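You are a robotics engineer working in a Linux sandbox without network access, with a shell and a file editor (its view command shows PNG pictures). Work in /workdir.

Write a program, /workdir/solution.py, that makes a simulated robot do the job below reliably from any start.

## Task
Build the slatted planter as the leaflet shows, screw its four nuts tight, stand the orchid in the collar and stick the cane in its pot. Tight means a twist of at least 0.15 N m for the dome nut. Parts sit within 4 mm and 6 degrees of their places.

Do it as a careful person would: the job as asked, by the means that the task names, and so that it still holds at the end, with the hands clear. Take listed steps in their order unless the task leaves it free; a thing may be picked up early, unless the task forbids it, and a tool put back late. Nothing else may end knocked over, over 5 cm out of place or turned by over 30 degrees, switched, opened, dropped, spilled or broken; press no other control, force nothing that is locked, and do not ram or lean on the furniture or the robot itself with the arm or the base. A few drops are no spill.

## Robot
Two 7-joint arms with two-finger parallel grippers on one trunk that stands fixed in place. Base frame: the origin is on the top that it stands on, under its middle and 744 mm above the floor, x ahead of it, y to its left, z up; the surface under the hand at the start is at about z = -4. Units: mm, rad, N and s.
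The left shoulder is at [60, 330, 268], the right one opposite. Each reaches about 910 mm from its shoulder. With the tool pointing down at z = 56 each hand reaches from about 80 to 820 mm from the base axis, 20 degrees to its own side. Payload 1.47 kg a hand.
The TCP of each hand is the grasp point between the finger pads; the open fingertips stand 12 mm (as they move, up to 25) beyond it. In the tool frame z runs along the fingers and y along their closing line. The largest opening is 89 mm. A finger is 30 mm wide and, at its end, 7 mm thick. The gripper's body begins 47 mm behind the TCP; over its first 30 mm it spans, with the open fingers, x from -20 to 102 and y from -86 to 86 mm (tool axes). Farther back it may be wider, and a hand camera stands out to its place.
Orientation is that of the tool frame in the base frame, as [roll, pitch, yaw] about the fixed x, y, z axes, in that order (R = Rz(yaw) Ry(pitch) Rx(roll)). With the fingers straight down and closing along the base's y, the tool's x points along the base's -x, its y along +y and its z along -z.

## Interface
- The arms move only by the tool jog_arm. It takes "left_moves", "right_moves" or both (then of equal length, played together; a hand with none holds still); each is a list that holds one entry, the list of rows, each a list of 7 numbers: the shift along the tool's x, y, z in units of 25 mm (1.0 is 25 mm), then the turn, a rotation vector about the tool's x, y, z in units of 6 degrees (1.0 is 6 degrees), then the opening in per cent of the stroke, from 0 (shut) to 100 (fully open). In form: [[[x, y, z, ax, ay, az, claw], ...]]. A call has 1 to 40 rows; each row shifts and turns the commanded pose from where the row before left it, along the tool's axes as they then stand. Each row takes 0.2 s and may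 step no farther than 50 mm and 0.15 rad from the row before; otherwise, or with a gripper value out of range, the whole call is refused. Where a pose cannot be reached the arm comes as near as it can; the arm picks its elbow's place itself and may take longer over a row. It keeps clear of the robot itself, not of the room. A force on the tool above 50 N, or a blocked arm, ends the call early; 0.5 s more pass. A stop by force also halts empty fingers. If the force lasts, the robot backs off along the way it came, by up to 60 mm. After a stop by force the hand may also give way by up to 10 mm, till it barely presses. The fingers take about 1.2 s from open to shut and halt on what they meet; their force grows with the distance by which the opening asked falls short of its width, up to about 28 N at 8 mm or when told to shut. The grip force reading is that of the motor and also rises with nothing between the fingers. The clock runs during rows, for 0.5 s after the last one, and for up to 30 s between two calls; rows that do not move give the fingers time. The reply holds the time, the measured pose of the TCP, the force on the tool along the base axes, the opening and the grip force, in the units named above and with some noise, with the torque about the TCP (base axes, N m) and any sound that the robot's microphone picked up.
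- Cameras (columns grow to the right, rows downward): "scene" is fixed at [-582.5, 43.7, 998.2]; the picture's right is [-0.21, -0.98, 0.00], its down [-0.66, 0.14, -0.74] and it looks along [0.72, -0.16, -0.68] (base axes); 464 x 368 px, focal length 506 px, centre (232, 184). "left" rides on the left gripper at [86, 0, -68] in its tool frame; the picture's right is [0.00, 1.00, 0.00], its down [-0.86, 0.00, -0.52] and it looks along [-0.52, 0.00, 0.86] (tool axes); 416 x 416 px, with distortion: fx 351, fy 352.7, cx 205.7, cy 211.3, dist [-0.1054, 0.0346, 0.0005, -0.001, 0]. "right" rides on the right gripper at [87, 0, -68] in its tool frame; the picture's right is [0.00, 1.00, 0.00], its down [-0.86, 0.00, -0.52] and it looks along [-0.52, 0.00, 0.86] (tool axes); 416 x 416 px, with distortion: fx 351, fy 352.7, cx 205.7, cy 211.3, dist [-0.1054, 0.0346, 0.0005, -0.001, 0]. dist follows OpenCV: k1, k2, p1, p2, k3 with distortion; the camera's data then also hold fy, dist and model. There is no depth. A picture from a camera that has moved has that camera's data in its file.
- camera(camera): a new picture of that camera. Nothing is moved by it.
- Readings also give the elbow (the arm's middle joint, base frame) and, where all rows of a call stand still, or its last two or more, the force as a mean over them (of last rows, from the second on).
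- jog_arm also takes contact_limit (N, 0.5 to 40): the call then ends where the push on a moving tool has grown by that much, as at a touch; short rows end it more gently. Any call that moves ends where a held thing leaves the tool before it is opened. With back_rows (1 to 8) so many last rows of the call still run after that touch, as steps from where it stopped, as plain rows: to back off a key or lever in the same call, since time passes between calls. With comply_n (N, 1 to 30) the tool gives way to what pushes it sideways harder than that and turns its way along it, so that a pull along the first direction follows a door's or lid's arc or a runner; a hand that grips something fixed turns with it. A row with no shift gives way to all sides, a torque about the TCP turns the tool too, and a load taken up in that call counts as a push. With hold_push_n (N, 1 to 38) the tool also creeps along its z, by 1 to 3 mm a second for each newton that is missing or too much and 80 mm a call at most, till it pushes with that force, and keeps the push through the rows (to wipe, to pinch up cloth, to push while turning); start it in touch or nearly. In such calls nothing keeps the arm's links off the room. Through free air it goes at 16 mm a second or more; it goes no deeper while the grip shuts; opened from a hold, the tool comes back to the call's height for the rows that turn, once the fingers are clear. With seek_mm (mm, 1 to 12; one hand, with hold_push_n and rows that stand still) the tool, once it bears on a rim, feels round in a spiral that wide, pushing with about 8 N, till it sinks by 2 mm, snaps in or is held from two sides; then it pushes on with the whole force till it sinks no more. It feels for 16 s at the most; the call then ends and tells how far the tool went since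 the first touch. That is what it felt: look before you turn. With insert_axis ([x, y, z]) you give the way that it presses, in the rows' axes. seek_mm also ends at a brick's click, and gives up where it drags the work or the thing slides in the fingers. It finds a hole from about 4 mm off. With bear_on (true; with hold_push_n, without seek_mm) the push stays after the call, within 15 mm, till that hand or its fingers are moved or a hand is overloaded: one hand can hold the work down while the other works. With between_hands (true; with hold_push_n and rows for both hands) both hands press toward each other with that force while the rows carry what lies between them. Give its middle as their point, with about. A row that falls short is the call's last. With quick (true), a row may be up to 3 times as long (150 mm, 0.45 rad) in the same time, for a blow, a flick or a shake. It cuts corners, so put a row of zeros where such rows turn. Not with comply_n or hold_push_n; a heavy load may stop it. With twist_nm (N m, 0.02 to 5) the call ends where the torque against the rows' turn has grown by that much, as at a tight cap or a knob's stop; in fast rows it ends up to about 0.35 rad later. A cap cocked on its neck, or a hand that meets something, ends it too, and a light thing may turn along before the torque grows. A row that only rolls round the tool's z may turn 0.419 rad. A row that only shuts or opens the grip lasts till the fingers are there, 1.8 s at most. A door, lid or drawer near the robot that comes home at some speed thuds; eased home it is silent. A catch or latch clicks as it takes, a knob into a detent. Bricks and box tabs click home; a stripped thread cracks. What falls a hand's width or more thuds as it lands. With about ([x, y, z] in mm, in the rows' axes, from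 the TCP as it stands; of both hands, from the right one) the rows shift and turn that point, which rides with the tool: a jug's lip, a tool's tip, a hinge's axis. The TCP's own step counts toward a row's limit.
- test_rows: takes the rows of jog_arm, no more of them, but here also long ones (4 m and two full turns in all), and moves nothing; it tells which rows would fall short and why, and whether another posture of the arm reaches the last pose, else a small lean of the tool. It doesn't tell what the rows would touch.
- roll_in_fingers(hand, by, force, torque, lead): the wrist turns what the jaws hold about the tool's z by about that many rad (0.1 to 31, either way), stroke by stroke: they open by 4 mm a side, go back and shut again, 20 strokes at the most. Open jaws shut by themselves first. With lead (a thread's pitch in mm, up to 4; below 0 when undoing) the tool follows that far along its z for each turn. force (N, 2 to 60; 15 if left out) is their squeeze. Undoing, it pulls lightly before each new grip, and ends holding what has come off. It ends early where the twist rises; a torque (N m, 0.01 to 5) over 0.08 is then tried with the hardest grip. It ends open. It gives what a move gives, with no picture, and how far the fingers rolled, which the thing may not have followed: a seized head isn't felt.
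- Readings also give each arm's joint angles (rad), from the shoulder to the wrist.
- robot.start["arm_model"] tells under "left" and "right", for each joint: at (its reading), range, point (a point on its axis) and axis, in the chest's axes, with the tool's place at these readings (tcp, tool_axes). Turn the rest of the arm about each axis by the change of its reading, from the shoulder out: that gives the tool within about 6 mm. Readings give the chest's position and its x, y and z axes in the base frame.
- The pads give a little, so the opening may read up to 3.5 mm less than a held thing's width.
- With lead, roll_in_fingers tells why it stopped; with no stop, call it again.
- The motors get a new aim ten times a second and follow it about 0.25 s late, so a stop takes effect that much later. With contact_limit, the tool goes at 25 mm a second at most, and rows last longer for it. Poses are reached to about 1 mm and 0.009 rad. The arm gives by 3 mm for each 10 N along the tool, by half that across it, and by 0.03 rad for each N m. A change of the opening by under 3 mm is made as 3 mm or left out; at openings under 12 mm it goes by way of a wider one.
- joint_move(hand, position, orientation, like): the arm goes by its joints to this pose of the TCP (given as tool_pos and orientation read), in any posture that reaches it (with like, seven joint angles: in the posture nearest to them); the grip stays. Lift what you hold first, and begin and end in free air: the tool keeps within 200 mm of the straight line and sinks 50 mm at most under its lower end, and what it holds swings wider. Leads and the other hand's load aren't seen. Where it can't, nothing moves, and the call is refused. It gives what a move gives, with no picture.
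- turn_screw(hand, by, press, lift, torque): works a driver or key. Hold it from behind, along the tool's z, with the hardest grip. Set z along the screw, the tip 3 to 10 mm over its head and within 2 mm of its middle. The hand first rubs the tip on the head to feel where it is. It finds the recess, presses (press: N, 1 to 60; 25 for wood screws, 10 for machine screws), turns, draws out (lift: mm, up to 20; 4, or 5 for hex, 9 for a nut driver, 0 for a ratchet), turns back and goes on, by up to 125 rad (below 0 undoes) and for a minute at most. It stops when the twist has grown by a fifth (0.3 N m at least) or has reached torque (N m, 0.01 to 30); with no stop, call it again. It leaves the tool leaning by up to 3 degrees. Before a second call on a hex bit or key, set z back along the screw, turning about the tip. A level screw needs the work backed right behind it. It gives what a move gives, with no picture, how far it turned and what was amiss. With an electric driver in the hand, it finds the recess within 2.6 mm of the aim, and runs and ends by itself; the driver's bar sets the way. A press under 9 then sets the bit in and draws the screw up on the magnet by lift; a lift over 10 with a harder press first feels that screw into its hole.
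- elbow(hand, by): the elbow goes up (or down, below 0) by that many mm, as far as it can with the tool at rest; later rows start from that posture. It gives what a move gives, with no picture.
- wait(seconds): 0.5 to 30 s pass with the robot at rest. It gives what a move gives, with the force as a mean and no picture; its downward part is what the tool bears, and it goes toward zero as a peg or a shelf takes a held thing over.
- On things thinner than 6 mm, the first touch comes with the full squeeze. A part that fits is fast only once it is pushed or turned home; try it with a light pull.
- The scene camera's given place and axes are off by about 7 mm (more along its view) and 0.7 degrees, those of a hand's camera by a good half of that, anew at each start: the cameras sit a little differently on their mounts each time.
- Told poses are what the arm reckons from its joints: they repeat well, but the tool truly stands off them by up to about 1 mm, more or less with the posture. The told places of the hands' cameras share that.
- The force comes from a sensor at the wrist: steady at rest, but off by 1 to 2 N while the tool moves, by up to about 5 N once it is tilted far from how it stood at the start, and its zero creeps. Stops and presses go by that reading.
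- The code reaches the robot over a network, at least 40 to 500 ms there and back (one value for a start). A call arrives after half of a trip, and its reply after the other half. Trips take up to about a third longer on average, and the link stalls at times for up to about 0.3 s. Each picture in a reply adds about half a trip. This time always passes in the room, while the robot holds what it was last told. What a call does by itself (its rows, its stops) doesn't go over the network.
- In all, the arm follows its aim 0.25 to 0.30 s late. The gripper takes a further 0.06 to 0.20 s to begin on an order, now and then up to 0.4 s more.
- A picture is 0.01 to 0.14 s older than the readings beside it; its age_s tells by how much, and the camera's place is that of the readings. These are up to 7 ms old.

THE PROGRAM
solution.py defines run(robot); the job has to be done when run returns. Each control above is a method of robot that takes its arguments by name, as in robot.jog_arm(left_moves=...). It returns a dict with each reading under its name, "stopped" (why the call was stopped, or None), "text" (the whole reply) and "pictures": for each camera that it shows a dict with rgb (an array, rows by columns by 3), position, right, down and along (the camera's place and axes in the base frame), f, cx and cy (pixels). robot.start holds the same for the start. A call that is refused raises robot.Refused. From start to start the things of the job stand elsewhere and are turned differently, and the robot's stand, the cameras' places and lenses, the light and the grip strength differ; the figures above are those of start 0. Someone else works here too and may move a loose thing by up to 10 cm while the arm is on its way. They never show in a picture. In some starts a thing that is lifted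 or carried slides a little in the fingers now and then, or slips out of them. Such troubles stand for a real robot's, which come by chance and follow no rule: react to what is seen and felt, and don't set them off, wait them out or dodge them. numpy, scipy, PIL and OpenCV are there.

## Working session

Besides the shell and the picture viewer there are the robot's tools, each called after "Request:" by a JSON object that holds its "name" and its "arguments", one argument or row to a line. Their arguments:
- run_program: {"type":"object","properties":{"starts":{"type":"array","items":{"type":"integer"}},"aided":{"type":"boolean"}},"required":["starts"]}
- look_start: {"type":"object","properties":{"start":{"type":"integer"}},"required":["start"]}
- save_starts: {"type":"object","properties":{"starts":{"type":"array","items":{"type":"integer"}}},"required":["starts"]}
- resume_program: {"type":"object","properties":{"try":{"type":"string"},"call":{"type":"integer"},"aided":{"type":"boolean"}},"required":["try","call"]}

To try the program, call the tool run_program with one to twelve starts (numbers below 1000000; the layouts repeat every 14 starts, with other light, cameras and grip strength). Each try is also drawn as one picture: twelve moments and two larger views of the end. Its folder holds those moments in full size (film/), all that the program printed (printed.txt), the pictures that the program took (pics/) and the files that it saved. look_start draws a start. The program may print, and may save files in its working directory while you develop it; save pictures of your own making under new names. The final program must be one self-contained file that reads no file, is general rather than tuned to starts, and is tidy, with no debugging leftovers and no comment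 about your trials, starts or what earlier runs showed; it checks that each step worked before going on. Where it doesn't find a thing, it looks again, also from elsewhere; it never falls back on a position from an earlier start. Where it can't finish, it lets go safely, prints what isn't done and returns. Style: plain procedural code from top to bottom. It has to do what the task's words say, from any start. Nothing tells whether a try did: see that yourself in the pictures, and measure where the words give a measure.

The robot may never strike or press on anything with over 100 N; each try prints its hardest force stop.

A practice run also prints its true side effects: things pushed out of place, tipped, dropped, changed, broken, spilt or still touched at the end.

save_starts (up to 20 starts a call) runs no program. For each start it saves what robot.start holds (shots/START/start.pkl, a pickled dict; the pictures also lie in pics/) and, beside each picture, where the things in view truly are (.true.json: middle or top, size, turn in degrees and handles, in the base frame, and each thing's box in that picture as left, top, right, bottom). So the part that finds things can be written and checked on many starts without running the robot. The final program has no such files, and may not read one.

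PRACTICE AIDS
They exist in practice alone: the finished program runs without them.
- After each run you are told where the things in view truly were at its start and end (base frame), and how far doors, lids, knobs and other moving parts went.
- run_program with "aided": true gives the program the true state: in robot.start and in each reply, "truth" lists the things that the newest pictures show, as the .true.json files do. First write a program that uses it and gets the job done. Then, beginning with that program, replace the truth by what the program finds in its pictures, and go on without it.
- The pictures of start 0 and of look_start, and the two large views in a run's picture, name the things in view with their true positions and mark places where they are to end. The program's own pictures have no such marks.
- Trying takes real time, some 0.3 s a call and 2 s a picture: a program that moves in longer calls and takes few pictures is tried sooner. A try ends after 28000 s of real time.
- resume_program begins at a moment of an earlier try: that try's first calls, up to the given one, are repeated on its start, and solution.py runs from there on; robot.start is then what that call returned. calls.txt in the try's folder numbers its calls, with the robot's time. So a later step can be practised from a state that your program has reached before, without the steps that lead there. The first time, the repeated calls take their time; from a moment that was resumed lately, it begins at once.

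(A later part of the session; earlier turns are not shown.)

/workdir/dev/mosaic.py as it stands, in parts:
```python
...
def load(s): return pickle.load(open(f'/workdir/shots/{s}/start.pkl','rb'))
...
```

View /workdir/dev/m0.png

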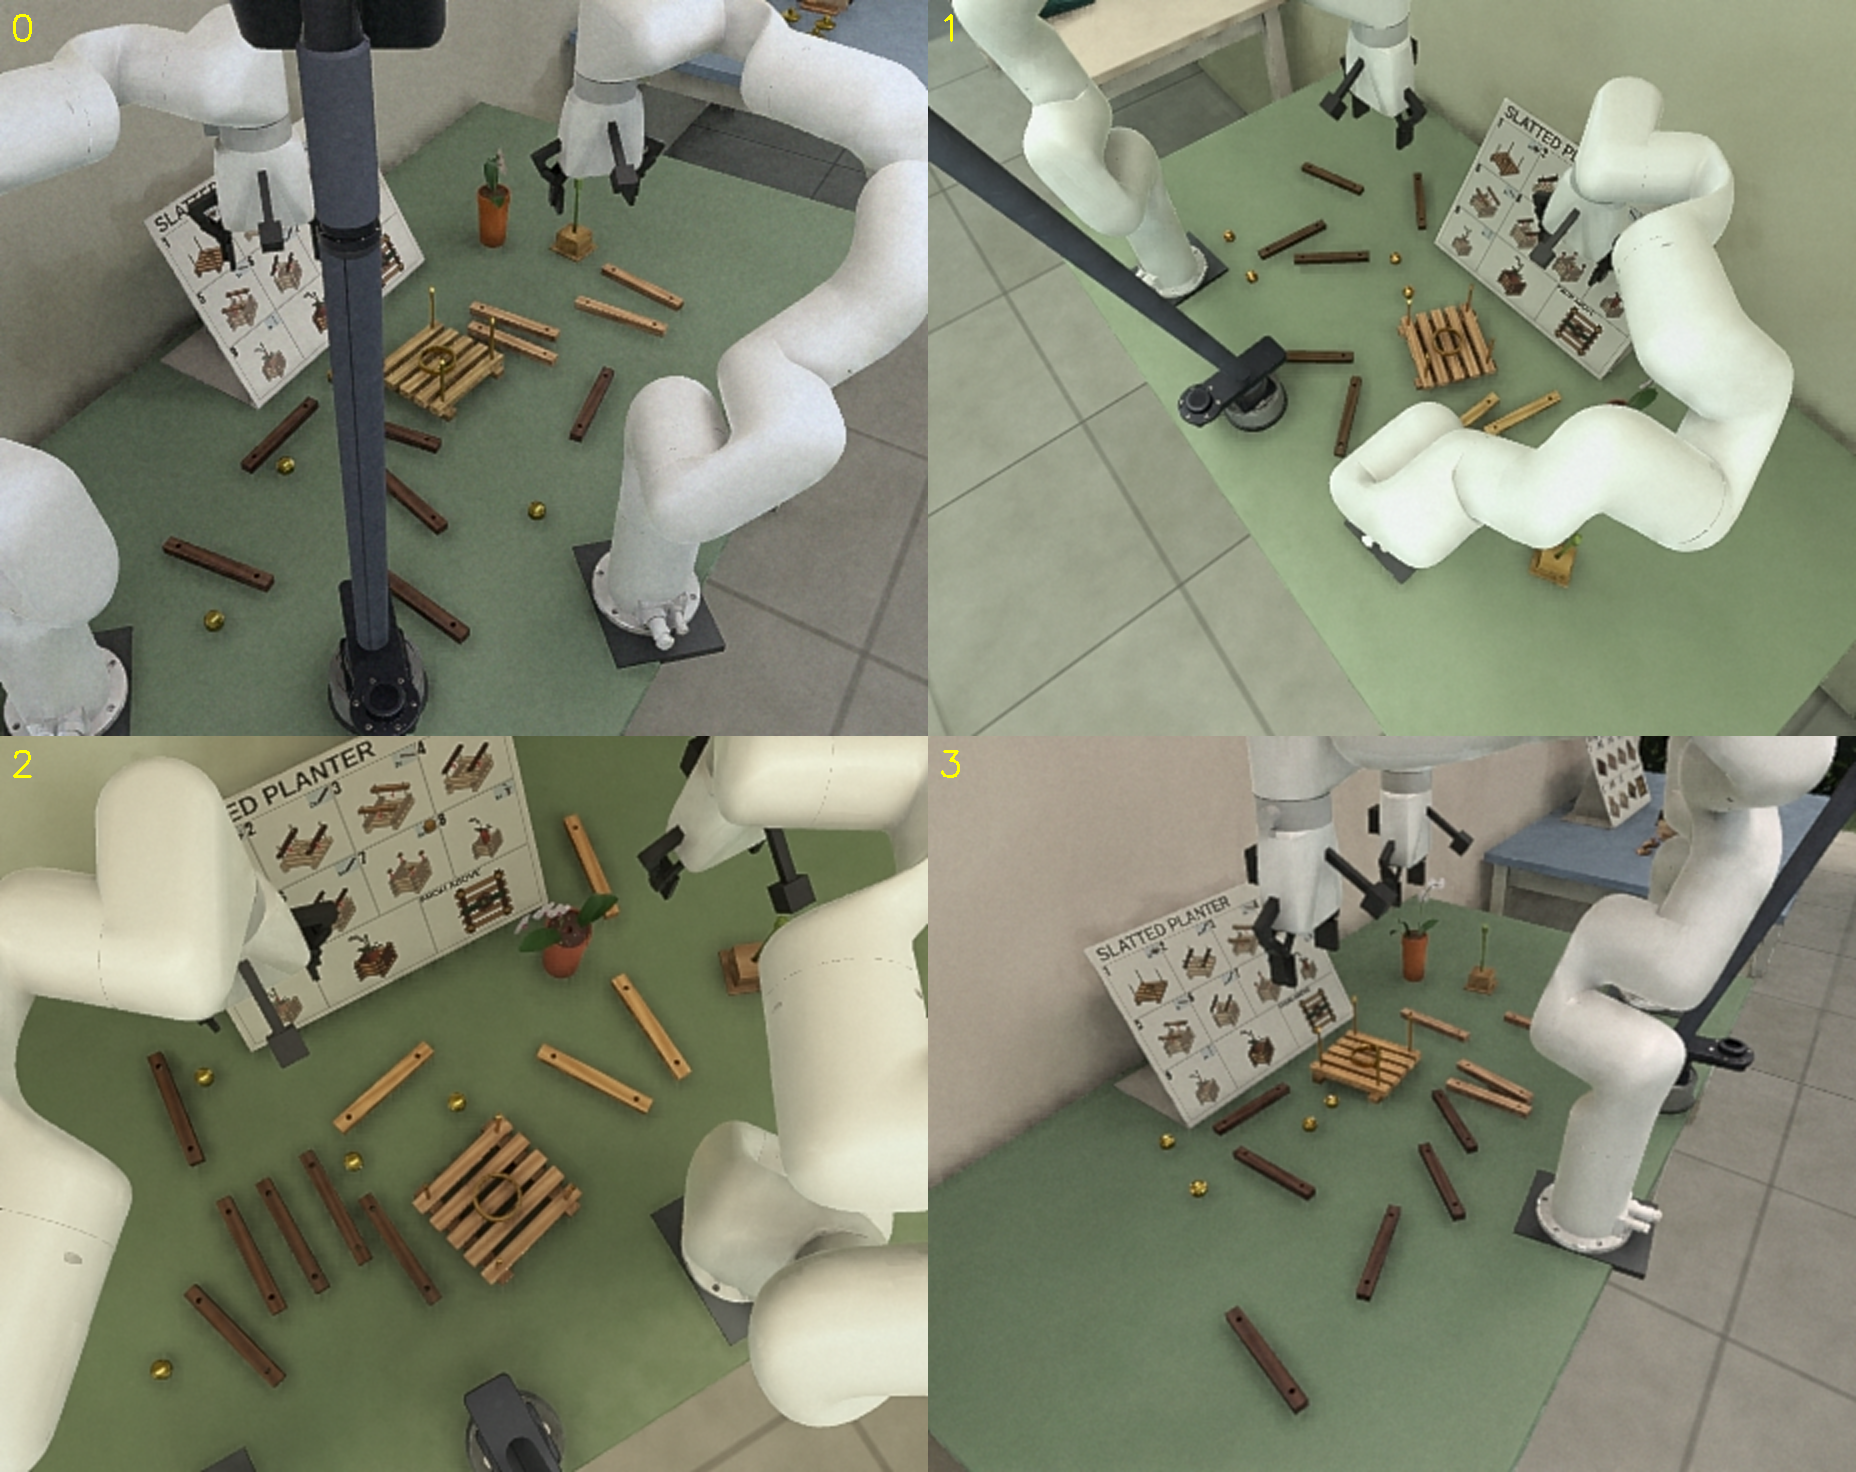

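View /workdir/dev/m1.png

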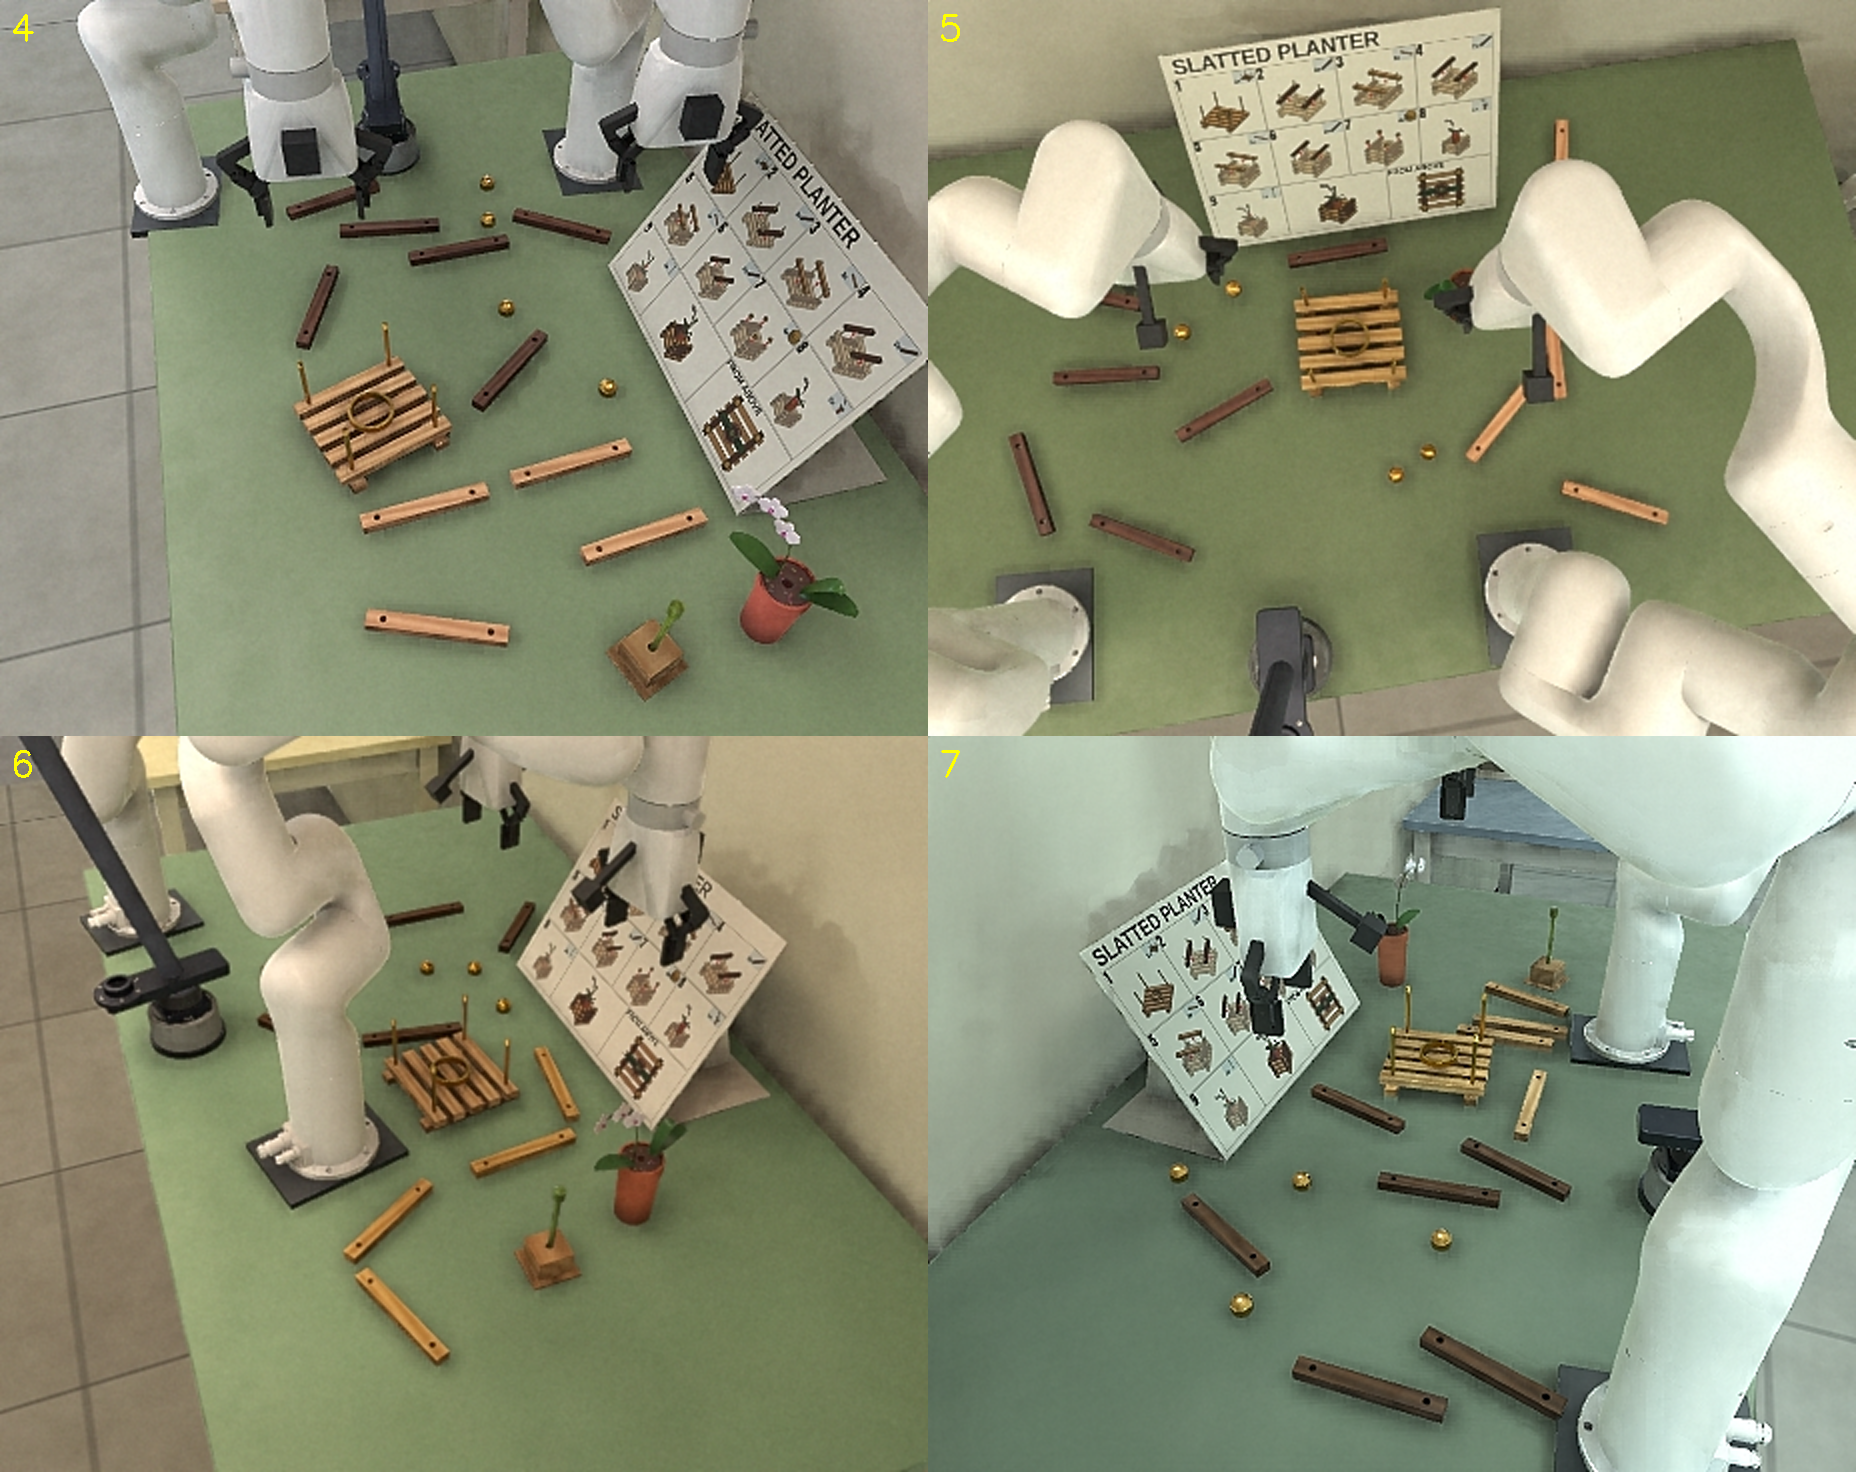

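View /workdir/dev/m2.png

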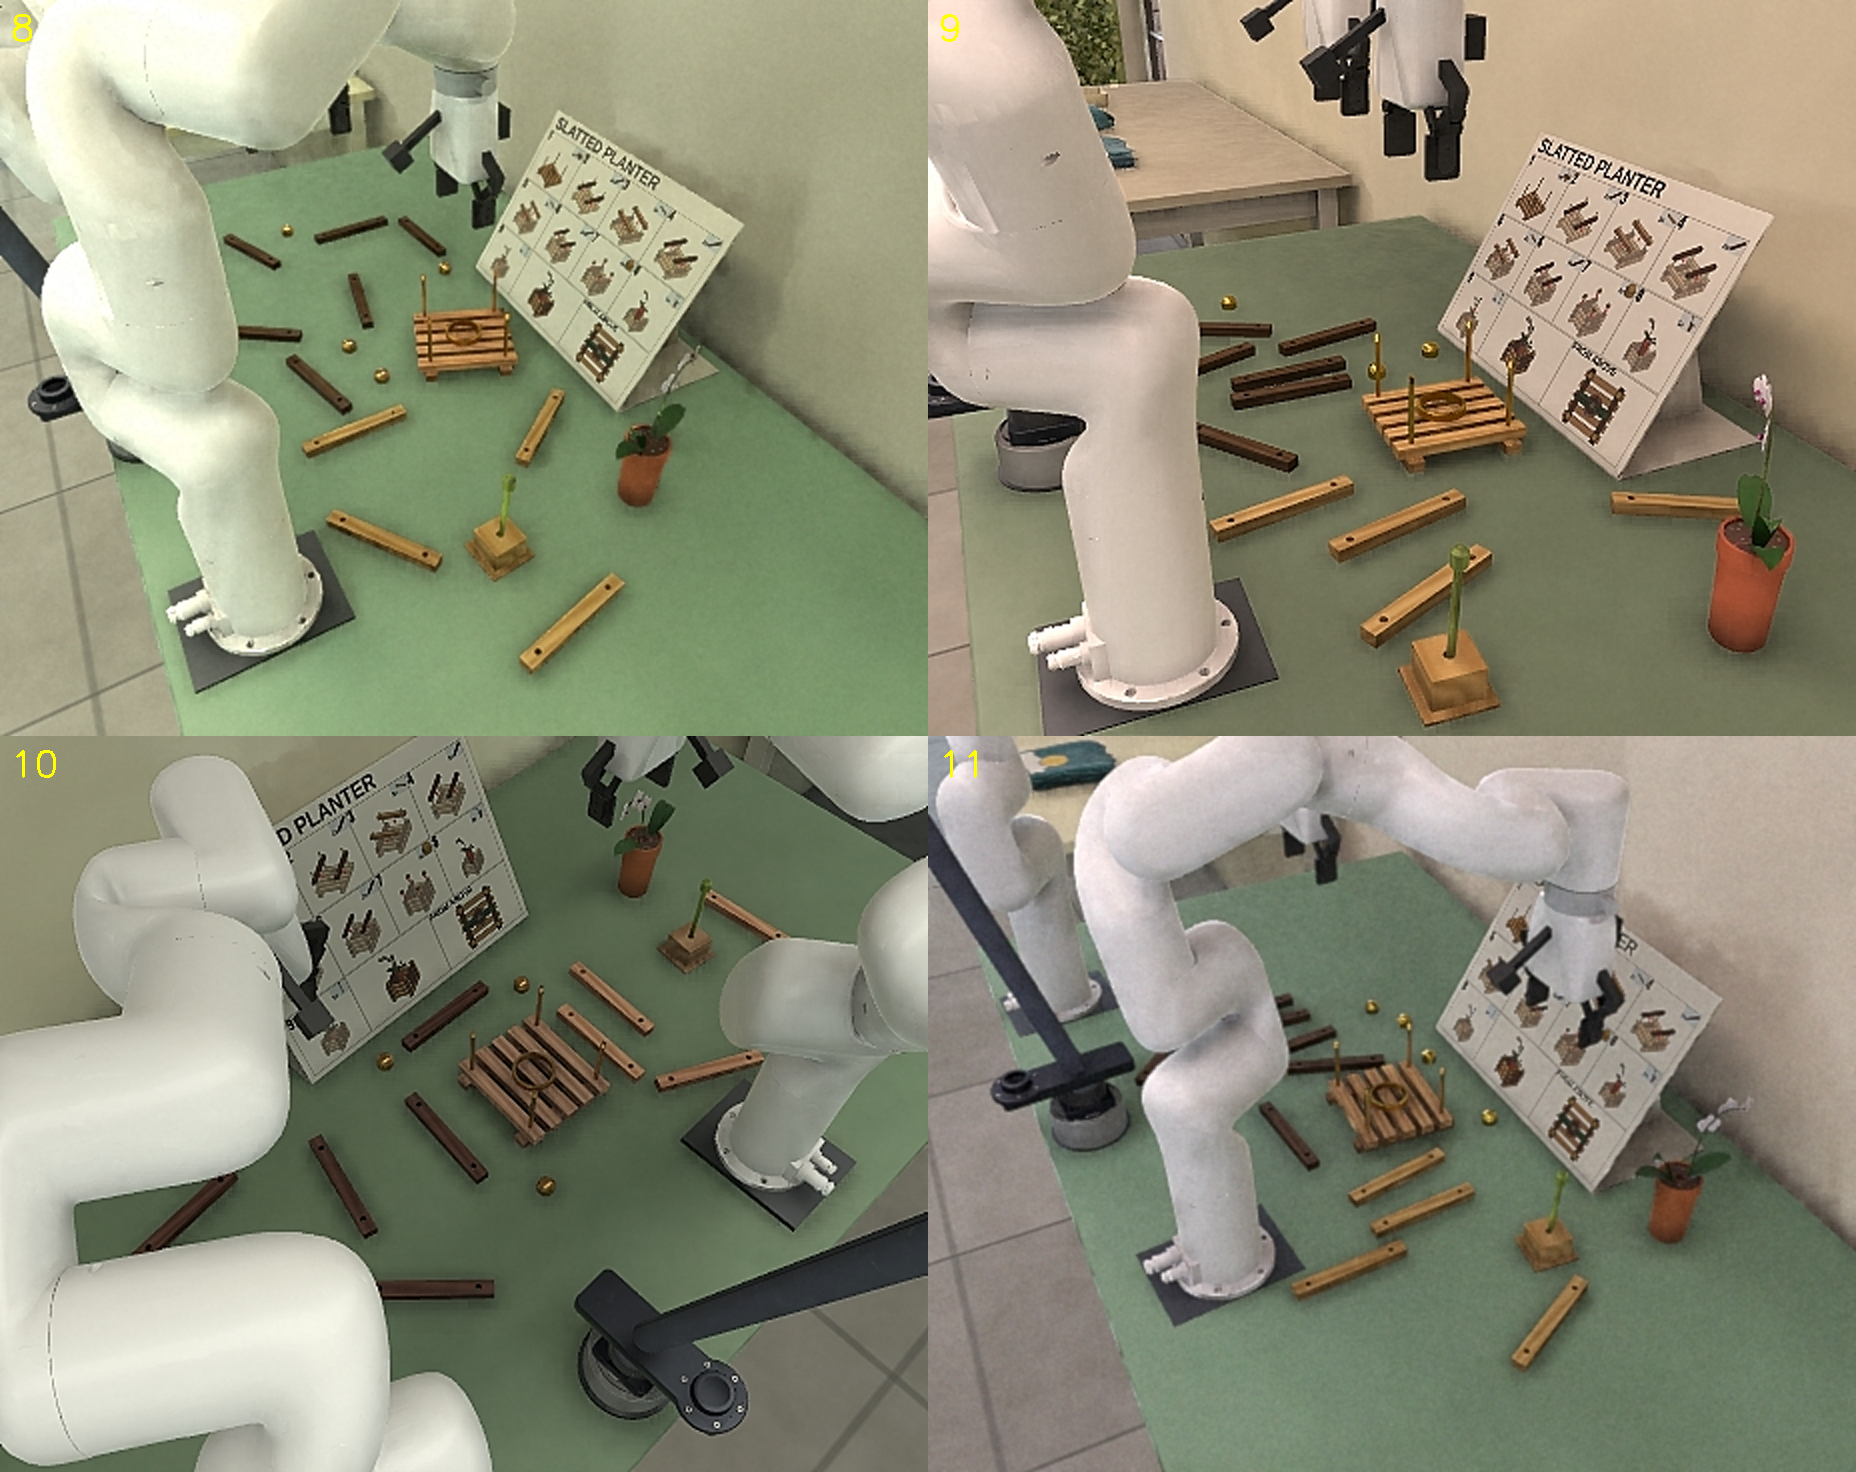

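```bash
cd /workdir && cat > dev/base.py <<'EOF'
import numpy as np, cv2, pickle, time
from scipy.spatial.transform import Rotation as Rot
S={}
def note(r):
    S['r']=r
    return r
def pose(h):
    r=S['r']
    return np.array(r[h+'_tool_pos'],float), Rot.from_euler('xyz',r[h+'_orientation']).as_matrix()
def down(yaw=0.,pitch=0.):
    # yaw: direction (deg) in which the camera looks; pitch: tool leaned forward
    R0=np.diag([-1.,1.,-1.])
    return Rot.from_euler('z',yaw,degrees=True).as_matrix()@Rot.from_euler('y',-pitch,degrees=True).as_matrix()@R0
def rows_to(p0,R0,p1,R1,claw,step=40.,ang=0.14):
    rv=Rot.from_matrix(R0.T@R1).as_rotvec()
    n=int(max(1,np.ceil(np.linalg.norm(p1-p0)/step),np.ceil(np.linalg.norm(rv)/ang)))
    rows=[];R=R0
    for i in range(n):
        d=R.T@(p1-p0)/n/25
        rows.append([*map(float,d),*map(float,np.degrees(rv/n)/6),float(claw)])
        R=R@Rot.from_rotvec(rv/n).as_matrix()
    return rows
def go(robot,h,p,R,claw=100,step=40.,**kw):
    p0,R0=pose(h)
    rows=rows_to(p0,R0,np.array(p,float),R,claw,step)
    for i in range(0,len(rows),40):
        r=note(robot.jog_arm(**{h+'_moves':[rows[i:i+40]]},**kw))
        if r['stopped']: print('stopped',r['stopped']); break
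    q,Q=pose(h)
    print('go',h,np.round(p,1),'err',np.round(q-p,1),np.round(Rot.from_matrix(R.T@Q).as_rotvec(),3),'t',r['time_s'],'F',r[h+'_ft_force'])
    return r
def snap(robot,cam,name):
    r=robot.camera(camera=cam)
    pickle.dump(r,open(name+'.pkl','wb'))
    return r
EOF
cat > dev/e1.py <<'EOF'
def run(robot):
    note(robot.start)
    print(robot.start.get('truth'))
    print([m for m in dir(robot) if not m.startswith('_')])
    r=go(robot,'left',[350,250,380],down())
    print(r['text']); print(r.keys(), r['pictures'].keys())
    go(robot,'right',[300,-182,380],down(0,25))
    r=snap(robot,'right','a0')
    print(r['text']); print(r.keys(), r['pictures'].keys())
    for i,y in enumerate([-80,-180,-280]):
        go(robot,'right',[470,y,300],down(0,15))
        snap(robot,'right','b%d'%i)
    for i,y in enumerate([-280,-180,-80]):
        go(robot,'right',[430,y,190],down(0,15))
        snap(robot,'right','c%d'%i)
    go(robot,'right',[314,-157,200],down(0))
    snap(robot,'right','d0')
    go(robot,'right',[314,-157,140],down(-29))
    snap(robot,'right','d1')
    p,R=pose('right')
    r=robot.test_rows(right_moves=[[[0,0,-4,0,0,0,100],[-30,0,0,0,0,0,100]]])
    print(r)
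    r=robot.test_rows(right_moves=[[[0,0,-4,0,0,0,100],[0,0,0,0,0,30,100],[0,0,0,0,0,-60,100]]])
    print(r)
EOF
cat dev/base.py dev/e1.py > solution.py
```

```text
(no output)
```

Request:
{"name": "run_program", "arguments": {
  "starts": [1],
  "aided": true
}}

```text
start 1: the program ran to its end; ended at 22 s after 21 calls; force stops 0; side effects: none; picture: runs/002_start1/film.png
truly, at the start (base frame, mm): planter frame middle [314.0, -157.0, 44.0], turned -119.0 degrees; dark slat middle [97.0, -132.0, -2.0], turned -144.0 degrees; dark slat middle [129.0, -2.0, -2.0], turned -45.0 degrees; pale slat middle [231.0, -279.0, -2.0], turned -4.0 degrees; pale slat middle [313.0, -338.0, -2.0], turned 164.0 degrees; dark slat middle [302.0, 144.0, -2.0], turned -41.0 degrees; dark slat middle [445.0, 304.0, -2.0], turned -74.0 degrees; dark slat middle [534.0, 129.0, -2.0], turned -131.0 degrees; dark slat middle [277.0, 233.0, -2.0], turned 170.0 degrees; potted orchid middle [387.0, -462.0, 94.0], turned 167.0 degrees; orchid cane middle [163.0, -530.0, 60.0], turned -65.0 degrees; dome nut middle [354.0, -20.0, 0.0], turned 7.0 degrees; dome nut middle [161.0, 217.0, 0.0], turned 11.0 degrees; dome nut middle [392.0, 55.0, 0.0], turned 137.0 degrees; leaflet middle [566.0, -182.0, 124.0], turned -92.0 degrees
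truly, at the end (base frame, mm): planter frame middle [314.0, -157.0, 44.0], turned -119.0 degrees; dark slat middle [97.0, -132.0, -2.0], turned -144.0 degrees; dark slat middle [129.0, -2.0, -2.0], turned -45.0 degrees; pale slat middle [231.0, -279.0, -2.0], turned -4.0 degrees; pale slat middle [313.0, -338.0, -2.0], turned 164.0 degrees; dark slat middle [302.0, 144.0, -2.0], turned -41.0 degrees; dark slat middle [445.0, 304.0, -2.0], turned -74.0 degrees; pale slat middle [380.0, -582.0, -2.0], turned 9.0 degrees; dark slat middle [534.0, 129.0, -2.0], turned -131.0 degrees; dark slat middle [277.0, 233.0, -2.0], turned 170.0 degrees; potted orchid middle [387.0, -462.0, 94.0], turned 167.0 degrees; orchid cane middle [163.0, -530.0, 60.0], turned -65.0 degrees; dome nut middle [354.0, -20.0, 0.0], turned 7.0 degrees; dome nut middle [161.0, 217.0, 0.0], turned 11.0 degrees; dome nut middle [392.0, 55.0, 0.0], turned 137.0 degrees; leaflet middle [566.0, -182.0, 124.0], turned -92.0 degrees
(1 is at the shoulder); short by 1.0 mm and 0.75 rad; another posture of the arm reaches the last pose)', 'right hand would fall short': 'row 3 (row 3: joint 2, 7 at its end (1 is at the shoulder); short by 1.0 mm and 0.75 rad; another posture of the arm reaches the last pose)', 'truth': [{'name': 'planter frame', 'centre': [314.0, -157.0, 44.0], 'size': [148.0, 148.0, 105.0], 'yaw': -119.0, 'tilt': 0, 'foot_top_z': [-9.0, 97.0]}, {'name': 'dark slat', 'centre': [97.0, -132.0, -2.0], 'size': [148.0, 18.0, 14.0], 'yaw': -144.0, 'tilt': 0, 'foot_top_z': [-9.0, 5.0]}, {'name': 'dark slat', 'centre': [129.0, -2.0, -2.0], 'size': [148.0, 18.0, 14.0], 'yaw': -45.0, 'tilt': 0, 'foot_top_z': [-9.0, 5.0]}, {'name': 'pale slat', 'centre': [231.0, -279.0, -2.0], 'size': [148.0, 18.0, 14.0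], 'yaw': -4.0, 'tilt': 0, 'foot_top_z': [-9.0, 5.0]}, {'name': 'pale slat', 'centre': [313.0, -338.0, -2.0], 'size': [148.0, 18.0, 14.0], 'yaw': 164.0, 'tilt': 0, 'foot_top_z': [-9.0, 5.0]}, {'name': 'dark slat', 'centre': [302.0, 144.0, -2.0], 'size': [148.0, 18.0, 14.0], 'yaw': -41.0, 'tilt': 0, 'foot_top_z': [-9.0, 5.0]}, {'name': 'dark slat', 'centre': [445.0, 304.0, -2.0], 'size': [148.0, 18.0, 14.0], 'yaw': -74.0, 'tilt': 0, 'foot_top_z': [-9.0, 5.0]}, {'name': 'dark slat', 'centre': [534.0, 129.0, -2.0], 'size': [148.0, 18.0, 14.0], 'yaw': -131.0, 'tilt': 0, 'foot_top_z': [-9.0, 5.0]}, {'name': 'dark slat', 'centre': [277.0, 233.0, -2.0], 'size': [148.0, 18.0, 14.0], 'yaw': 170.0, 'tilt': 0, 'foot_top_z': [-9.0, 5.0]}, {'name': 'potted orchid', 'centre': [387.0, -462.0, 94.0], 'size': [146.0, 55.0, 206.0], 'yaw': 167.0, 'tilt': 0, 'foot_top_z': [-9.0, 197.0]}, {'name': 'orchid cane', 'centre': [163.0, -530.0, 60.0], 'size': [14.0, 14.0, 130.0], 'yaw': -65.0, 'tilt': 3, 'foot_top_z': [-5.0, 126.0]}, {'name': 'dome nut', 'centre': [354.0, -20.0, 0.0], 'size': [23.0, 23.0, 18.0], 'yaw': 7.0, 'tilt': 0, 'foot_top_z': [-9.0, 9.0]}, {'name': 'dome nut', 'centre': [161.0, 217.0, 0.0], 'size': [23.0, 23.0, 18.0], 'yaw': 11.0, 'tilt': 0, 'foot_top_z': [-9.0, 9.0]}, {'name': 'dome nut', 'centre': [392.0, 55.0, 0.0], 'size': [23.0, 23.0, 18.0], 'yaw': 137.0, 'tilt': 0, 'foot_top_z': [-9.0, 9.0]}, {'name': 'leaflet', 'centre': [566.0, -182.0, 124.0], 'size': [420.0, 193.0, 265.0], 'yaw': -92.0, 'tilt': 0, 'foot_top_z': [-9.0, 256.0]}, {'name': 'cane holder', 'centre': [160.0, -529.0, 8.0], 'size': [60.0, 60.0, 34.0], 'yaw': -65.0, 'tilt': 0, 'foot_top_z': [-9.0, 25.0]}], 'pictures': {}}
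```

```bash
cd /workdir && ls runs runs/002_start1 runs/002_start1/pics; cut -c1-420 runs/002_start1/printed.txt | tail -n +2; cat runs/002_start1/calls.txt | cut -c1-200
```

```text
runs:
002_start1

runs/002_start1:
a0.pkl
b0.pkl
b1.pkl
b2.pkl
c0.pkl
c1.pkl
c2.pkl
calls.txt
d0.pkl
d1.pkl
film
film.png
pics
printed.txt
solution.py

runs/002_start1/pics:
000_left.json
000_left.png
000_right.json
000_right.png
000_scene.json
000_scene.png
003_right.json
003_right.png
006_right.json
006_right.png
008_right.json
008_right.png
010_right.json
010_right.png
013_right.json
013_right.png
015_right.json
015_right.png
017_right.json
017_right.png
020_right.json
020_right.png
022_right.json
022_right.png
['Refused', 'start']
go left [350 250 380] err [-0.9  0.7 -0.1] [ 0.002 -0.002  0.002] t 1.9 F [0.2, -0.1, 0.3]
time_s: 1.9
left_tool_pos: [349.1, 250.7, 379.9]
left_orientation: [-3.14, 0.002, 3.14]
left_ft_force: [0.2, -0.1, 0.3]
left_moment: [0.01, 0.03, 0.02]
left_width: 88.9
left_finger_force: 0.2
left_joint angles: [0.642, -0.607, -0.248, 2.128, -0.14, 1.604, -2.71]
left_elbow: [-33.0, 415.9, 537.9]
right_tool_pos: [443.7, -264.4, 241.2]
right_orientation: [3.139, 0.002, -3.142]
right_ft_force: [0.0, 0.0, 0.0]
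right_moment: [0.0, 0.01, 0.0]
right_width: 88.9
right_finger_force: 0.1
right_joint angles: [1.522, -0.754, -1.086, 2.244, -0.667, 1.361, -2.403]
right_elbow: [97.9, -515.0, 498.1]
left joints allow a turn about the tool's z of: [1.745, -6.283]
chest position: [0.1, 0.1, 268.0]
chest axes: [[1.0, 0.0001, 0.0], [-0.0001, 1.0, 0.0], [0.0, 0.0, 1.0]]
dict_keys(['stopped', 'text', 'time_s', 'left_tool_pos', 'left_orientation', 'left_ft_force', 'left_moment', 'left_width', 'left_finger_force', 'left_joint angles', 'left_elbow', 'right_tool_pos', 'right_orientation', 'right_ft_force', 'right_moment', 'right_width', 'right_finger_force', 'right_joint angles', 'right_elbow', "left joints allow a turn about the tool's z of", 'chest position', 'chest axes', 'truth', 'pi
go right [ 300 -182  380] err [-0.2  0.1  0.3] [-0.003 -0.006  0.001] t 3.9 F [0.7, 0.6, 0.0]
taken
dict_keys(['stopped', 'text', 'taken', 'truth', 'pictures']) dict_keys(['right'])
go right [470 -80 300] err [ 0.3 -0.7 -1.9] [ 0.004  0.009 -0.002] t 6.3 F [0.4, 0.2, 0.2]
go right [ 470 -180  300] err [-1.3  0.  -0.8] [ 0.001 -0.007 -0.002] t 8.1 F [0.4, 0.2, -0.2]
go right [ 470 -280  300] err [-0.2  0.4  0.4] [-0.001  0.004  0.002] t 10.1 F [0.4, 0.5, 0.0]
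go right [ 430 -280  190] err [ 0.5 -0.5  0.3] [0.    0.004 0.002] t 11.9 F [0.5, 0.2, 0.0]
go right [ 430 -180  190] err [-0.1 -0.3 -0.3] [ 0.001 -0.007  0.002] t 14.6 F [0.3, 0.2, -0.1]
go right [430 -80 190] err [0.4 0.3 0. ] [0.004 0.007 0.002] t 16.4 F [0.6, 0.2, -0.2]
go right [ 314 -157  200] err [ 0.2 -0.2 -1. ] [-0.002 -0.003 -0.004] t 19.2 F [0.1, 0.1, 0.1]
go right [ 314 -157  140] err [ 0.  -0.3  0.7] [ 0.002  0.002 -0.002] t 21.2 F [0.2, 0.1, -0.2]
{'stopped': None, 'text': 'right hand would fall short: row 2 (row 2: the arm is stretched; short by 259.0 mm and 0.0 rad; no clear posture reaches the last pose from here)', 'right hand would fall short': 'row 2 (row 2: the arm is stretched; short by 259.0 mm and 0.0 rad; no clear posture reaches the last pose from here)', 'truth': [{'name': 'planter frame', 'centre': [314.0, -157.0, 44.0], 'size': [148.0, 148.0, 10
{'stopped': None, 'text': 'right hand would fall short: row 3 (row 3: joint 2, 7 at its end (1 is at the shoulder); short by 1.0 mm and 0.75 rad; another posture of the arm reaches the last pose)', 'right hand would fall short': 'row 3 (row 3: joint 2, 7 at its end (1 is at the shoulder); short by 1.0 mm and 0.75 rad; another posture of the arm reaches the last pose)', 'truth': [{'name': 'planter frame', 'centre': [3
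1 1.9 s jog_arm
2 3.9 s jog_arm
3 4.2 s camera
4 6.3 s jog_arm
5 6.6 s camera
6 8.1 s jog_arm
7 8.4 s camera
8 10.1 s jog_arm
9 10.3 s camera
10 11.9 s jog_arm
11 12.2 s camera
12 14.6 s jog_arm
13 14.8 s camera
14 16.4 s jog_arm
15 16.6 s camera
16 19.2 s jog_arm
17 19.4 s camera
18 21.2 s jog_arm
19 21.5 s camera
20 21.9 s test_rows
21 22.1 s test_rows
```

```bash
cd /workdir && cat > dev/show.py <<'EOF'
import sys, pickle, numpy as np, cv2
# usage: show.py out scale cols files...
out,scale,cols=sys.argv[1],float(sys.argv[2]),int(sys.argv[3])
ims=[]
for f in sys.argv[4:]:
    if f.endswith('.pkl'):
        r=pickle.load(open(f,'rb')); im=list(r['pictures'].values())[0]['rgb'][...,::-1]
    else: im=cv2.imread(f)
    if im.shape[0]==im.shape[1]: im=im[::-1,::-1]
    im=cv2.resize(np.ascontiguousarray(im),None,fx=scale,fy=scale,interpolation=cv2.INTER_CUBIC if scale>1 else cv2.INTER_AREA)
    cv2.putText(im,f.split('/')[-1][:-4],(5,15),0,0.5,(0,255,255),1)
    ims.append(im)
H=max(i.shape[0] for i in ims);W=max(i.shape[1] for i in ims)
ims=[cv2.copyMakeBorder(i,0,H-i.shape[0],0,W-i.shape[1],0) for i in ims]
while len(ims)%cols: ims.append(np.zeros_like(ims[0]))
cv2.imwrite(out,np.vstack([np.hstack(ims[i:i+cols]) for i in range(0,len(ims),cols)]))
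EOF
R=runs/002_start1; python3 dev/show.py dev/v.png 1.5 3 $R/b0.pkl $R/b1.pkl $R/b2.pkl $R/c2.pkl $R/c1.pkl $R/c0.pkl;  python3 dev/show.py dev/v2.png 1.5 3 $R/a0.pkl $R/d0.pkl $R/d1.pkl
```

```text
(no output)
```

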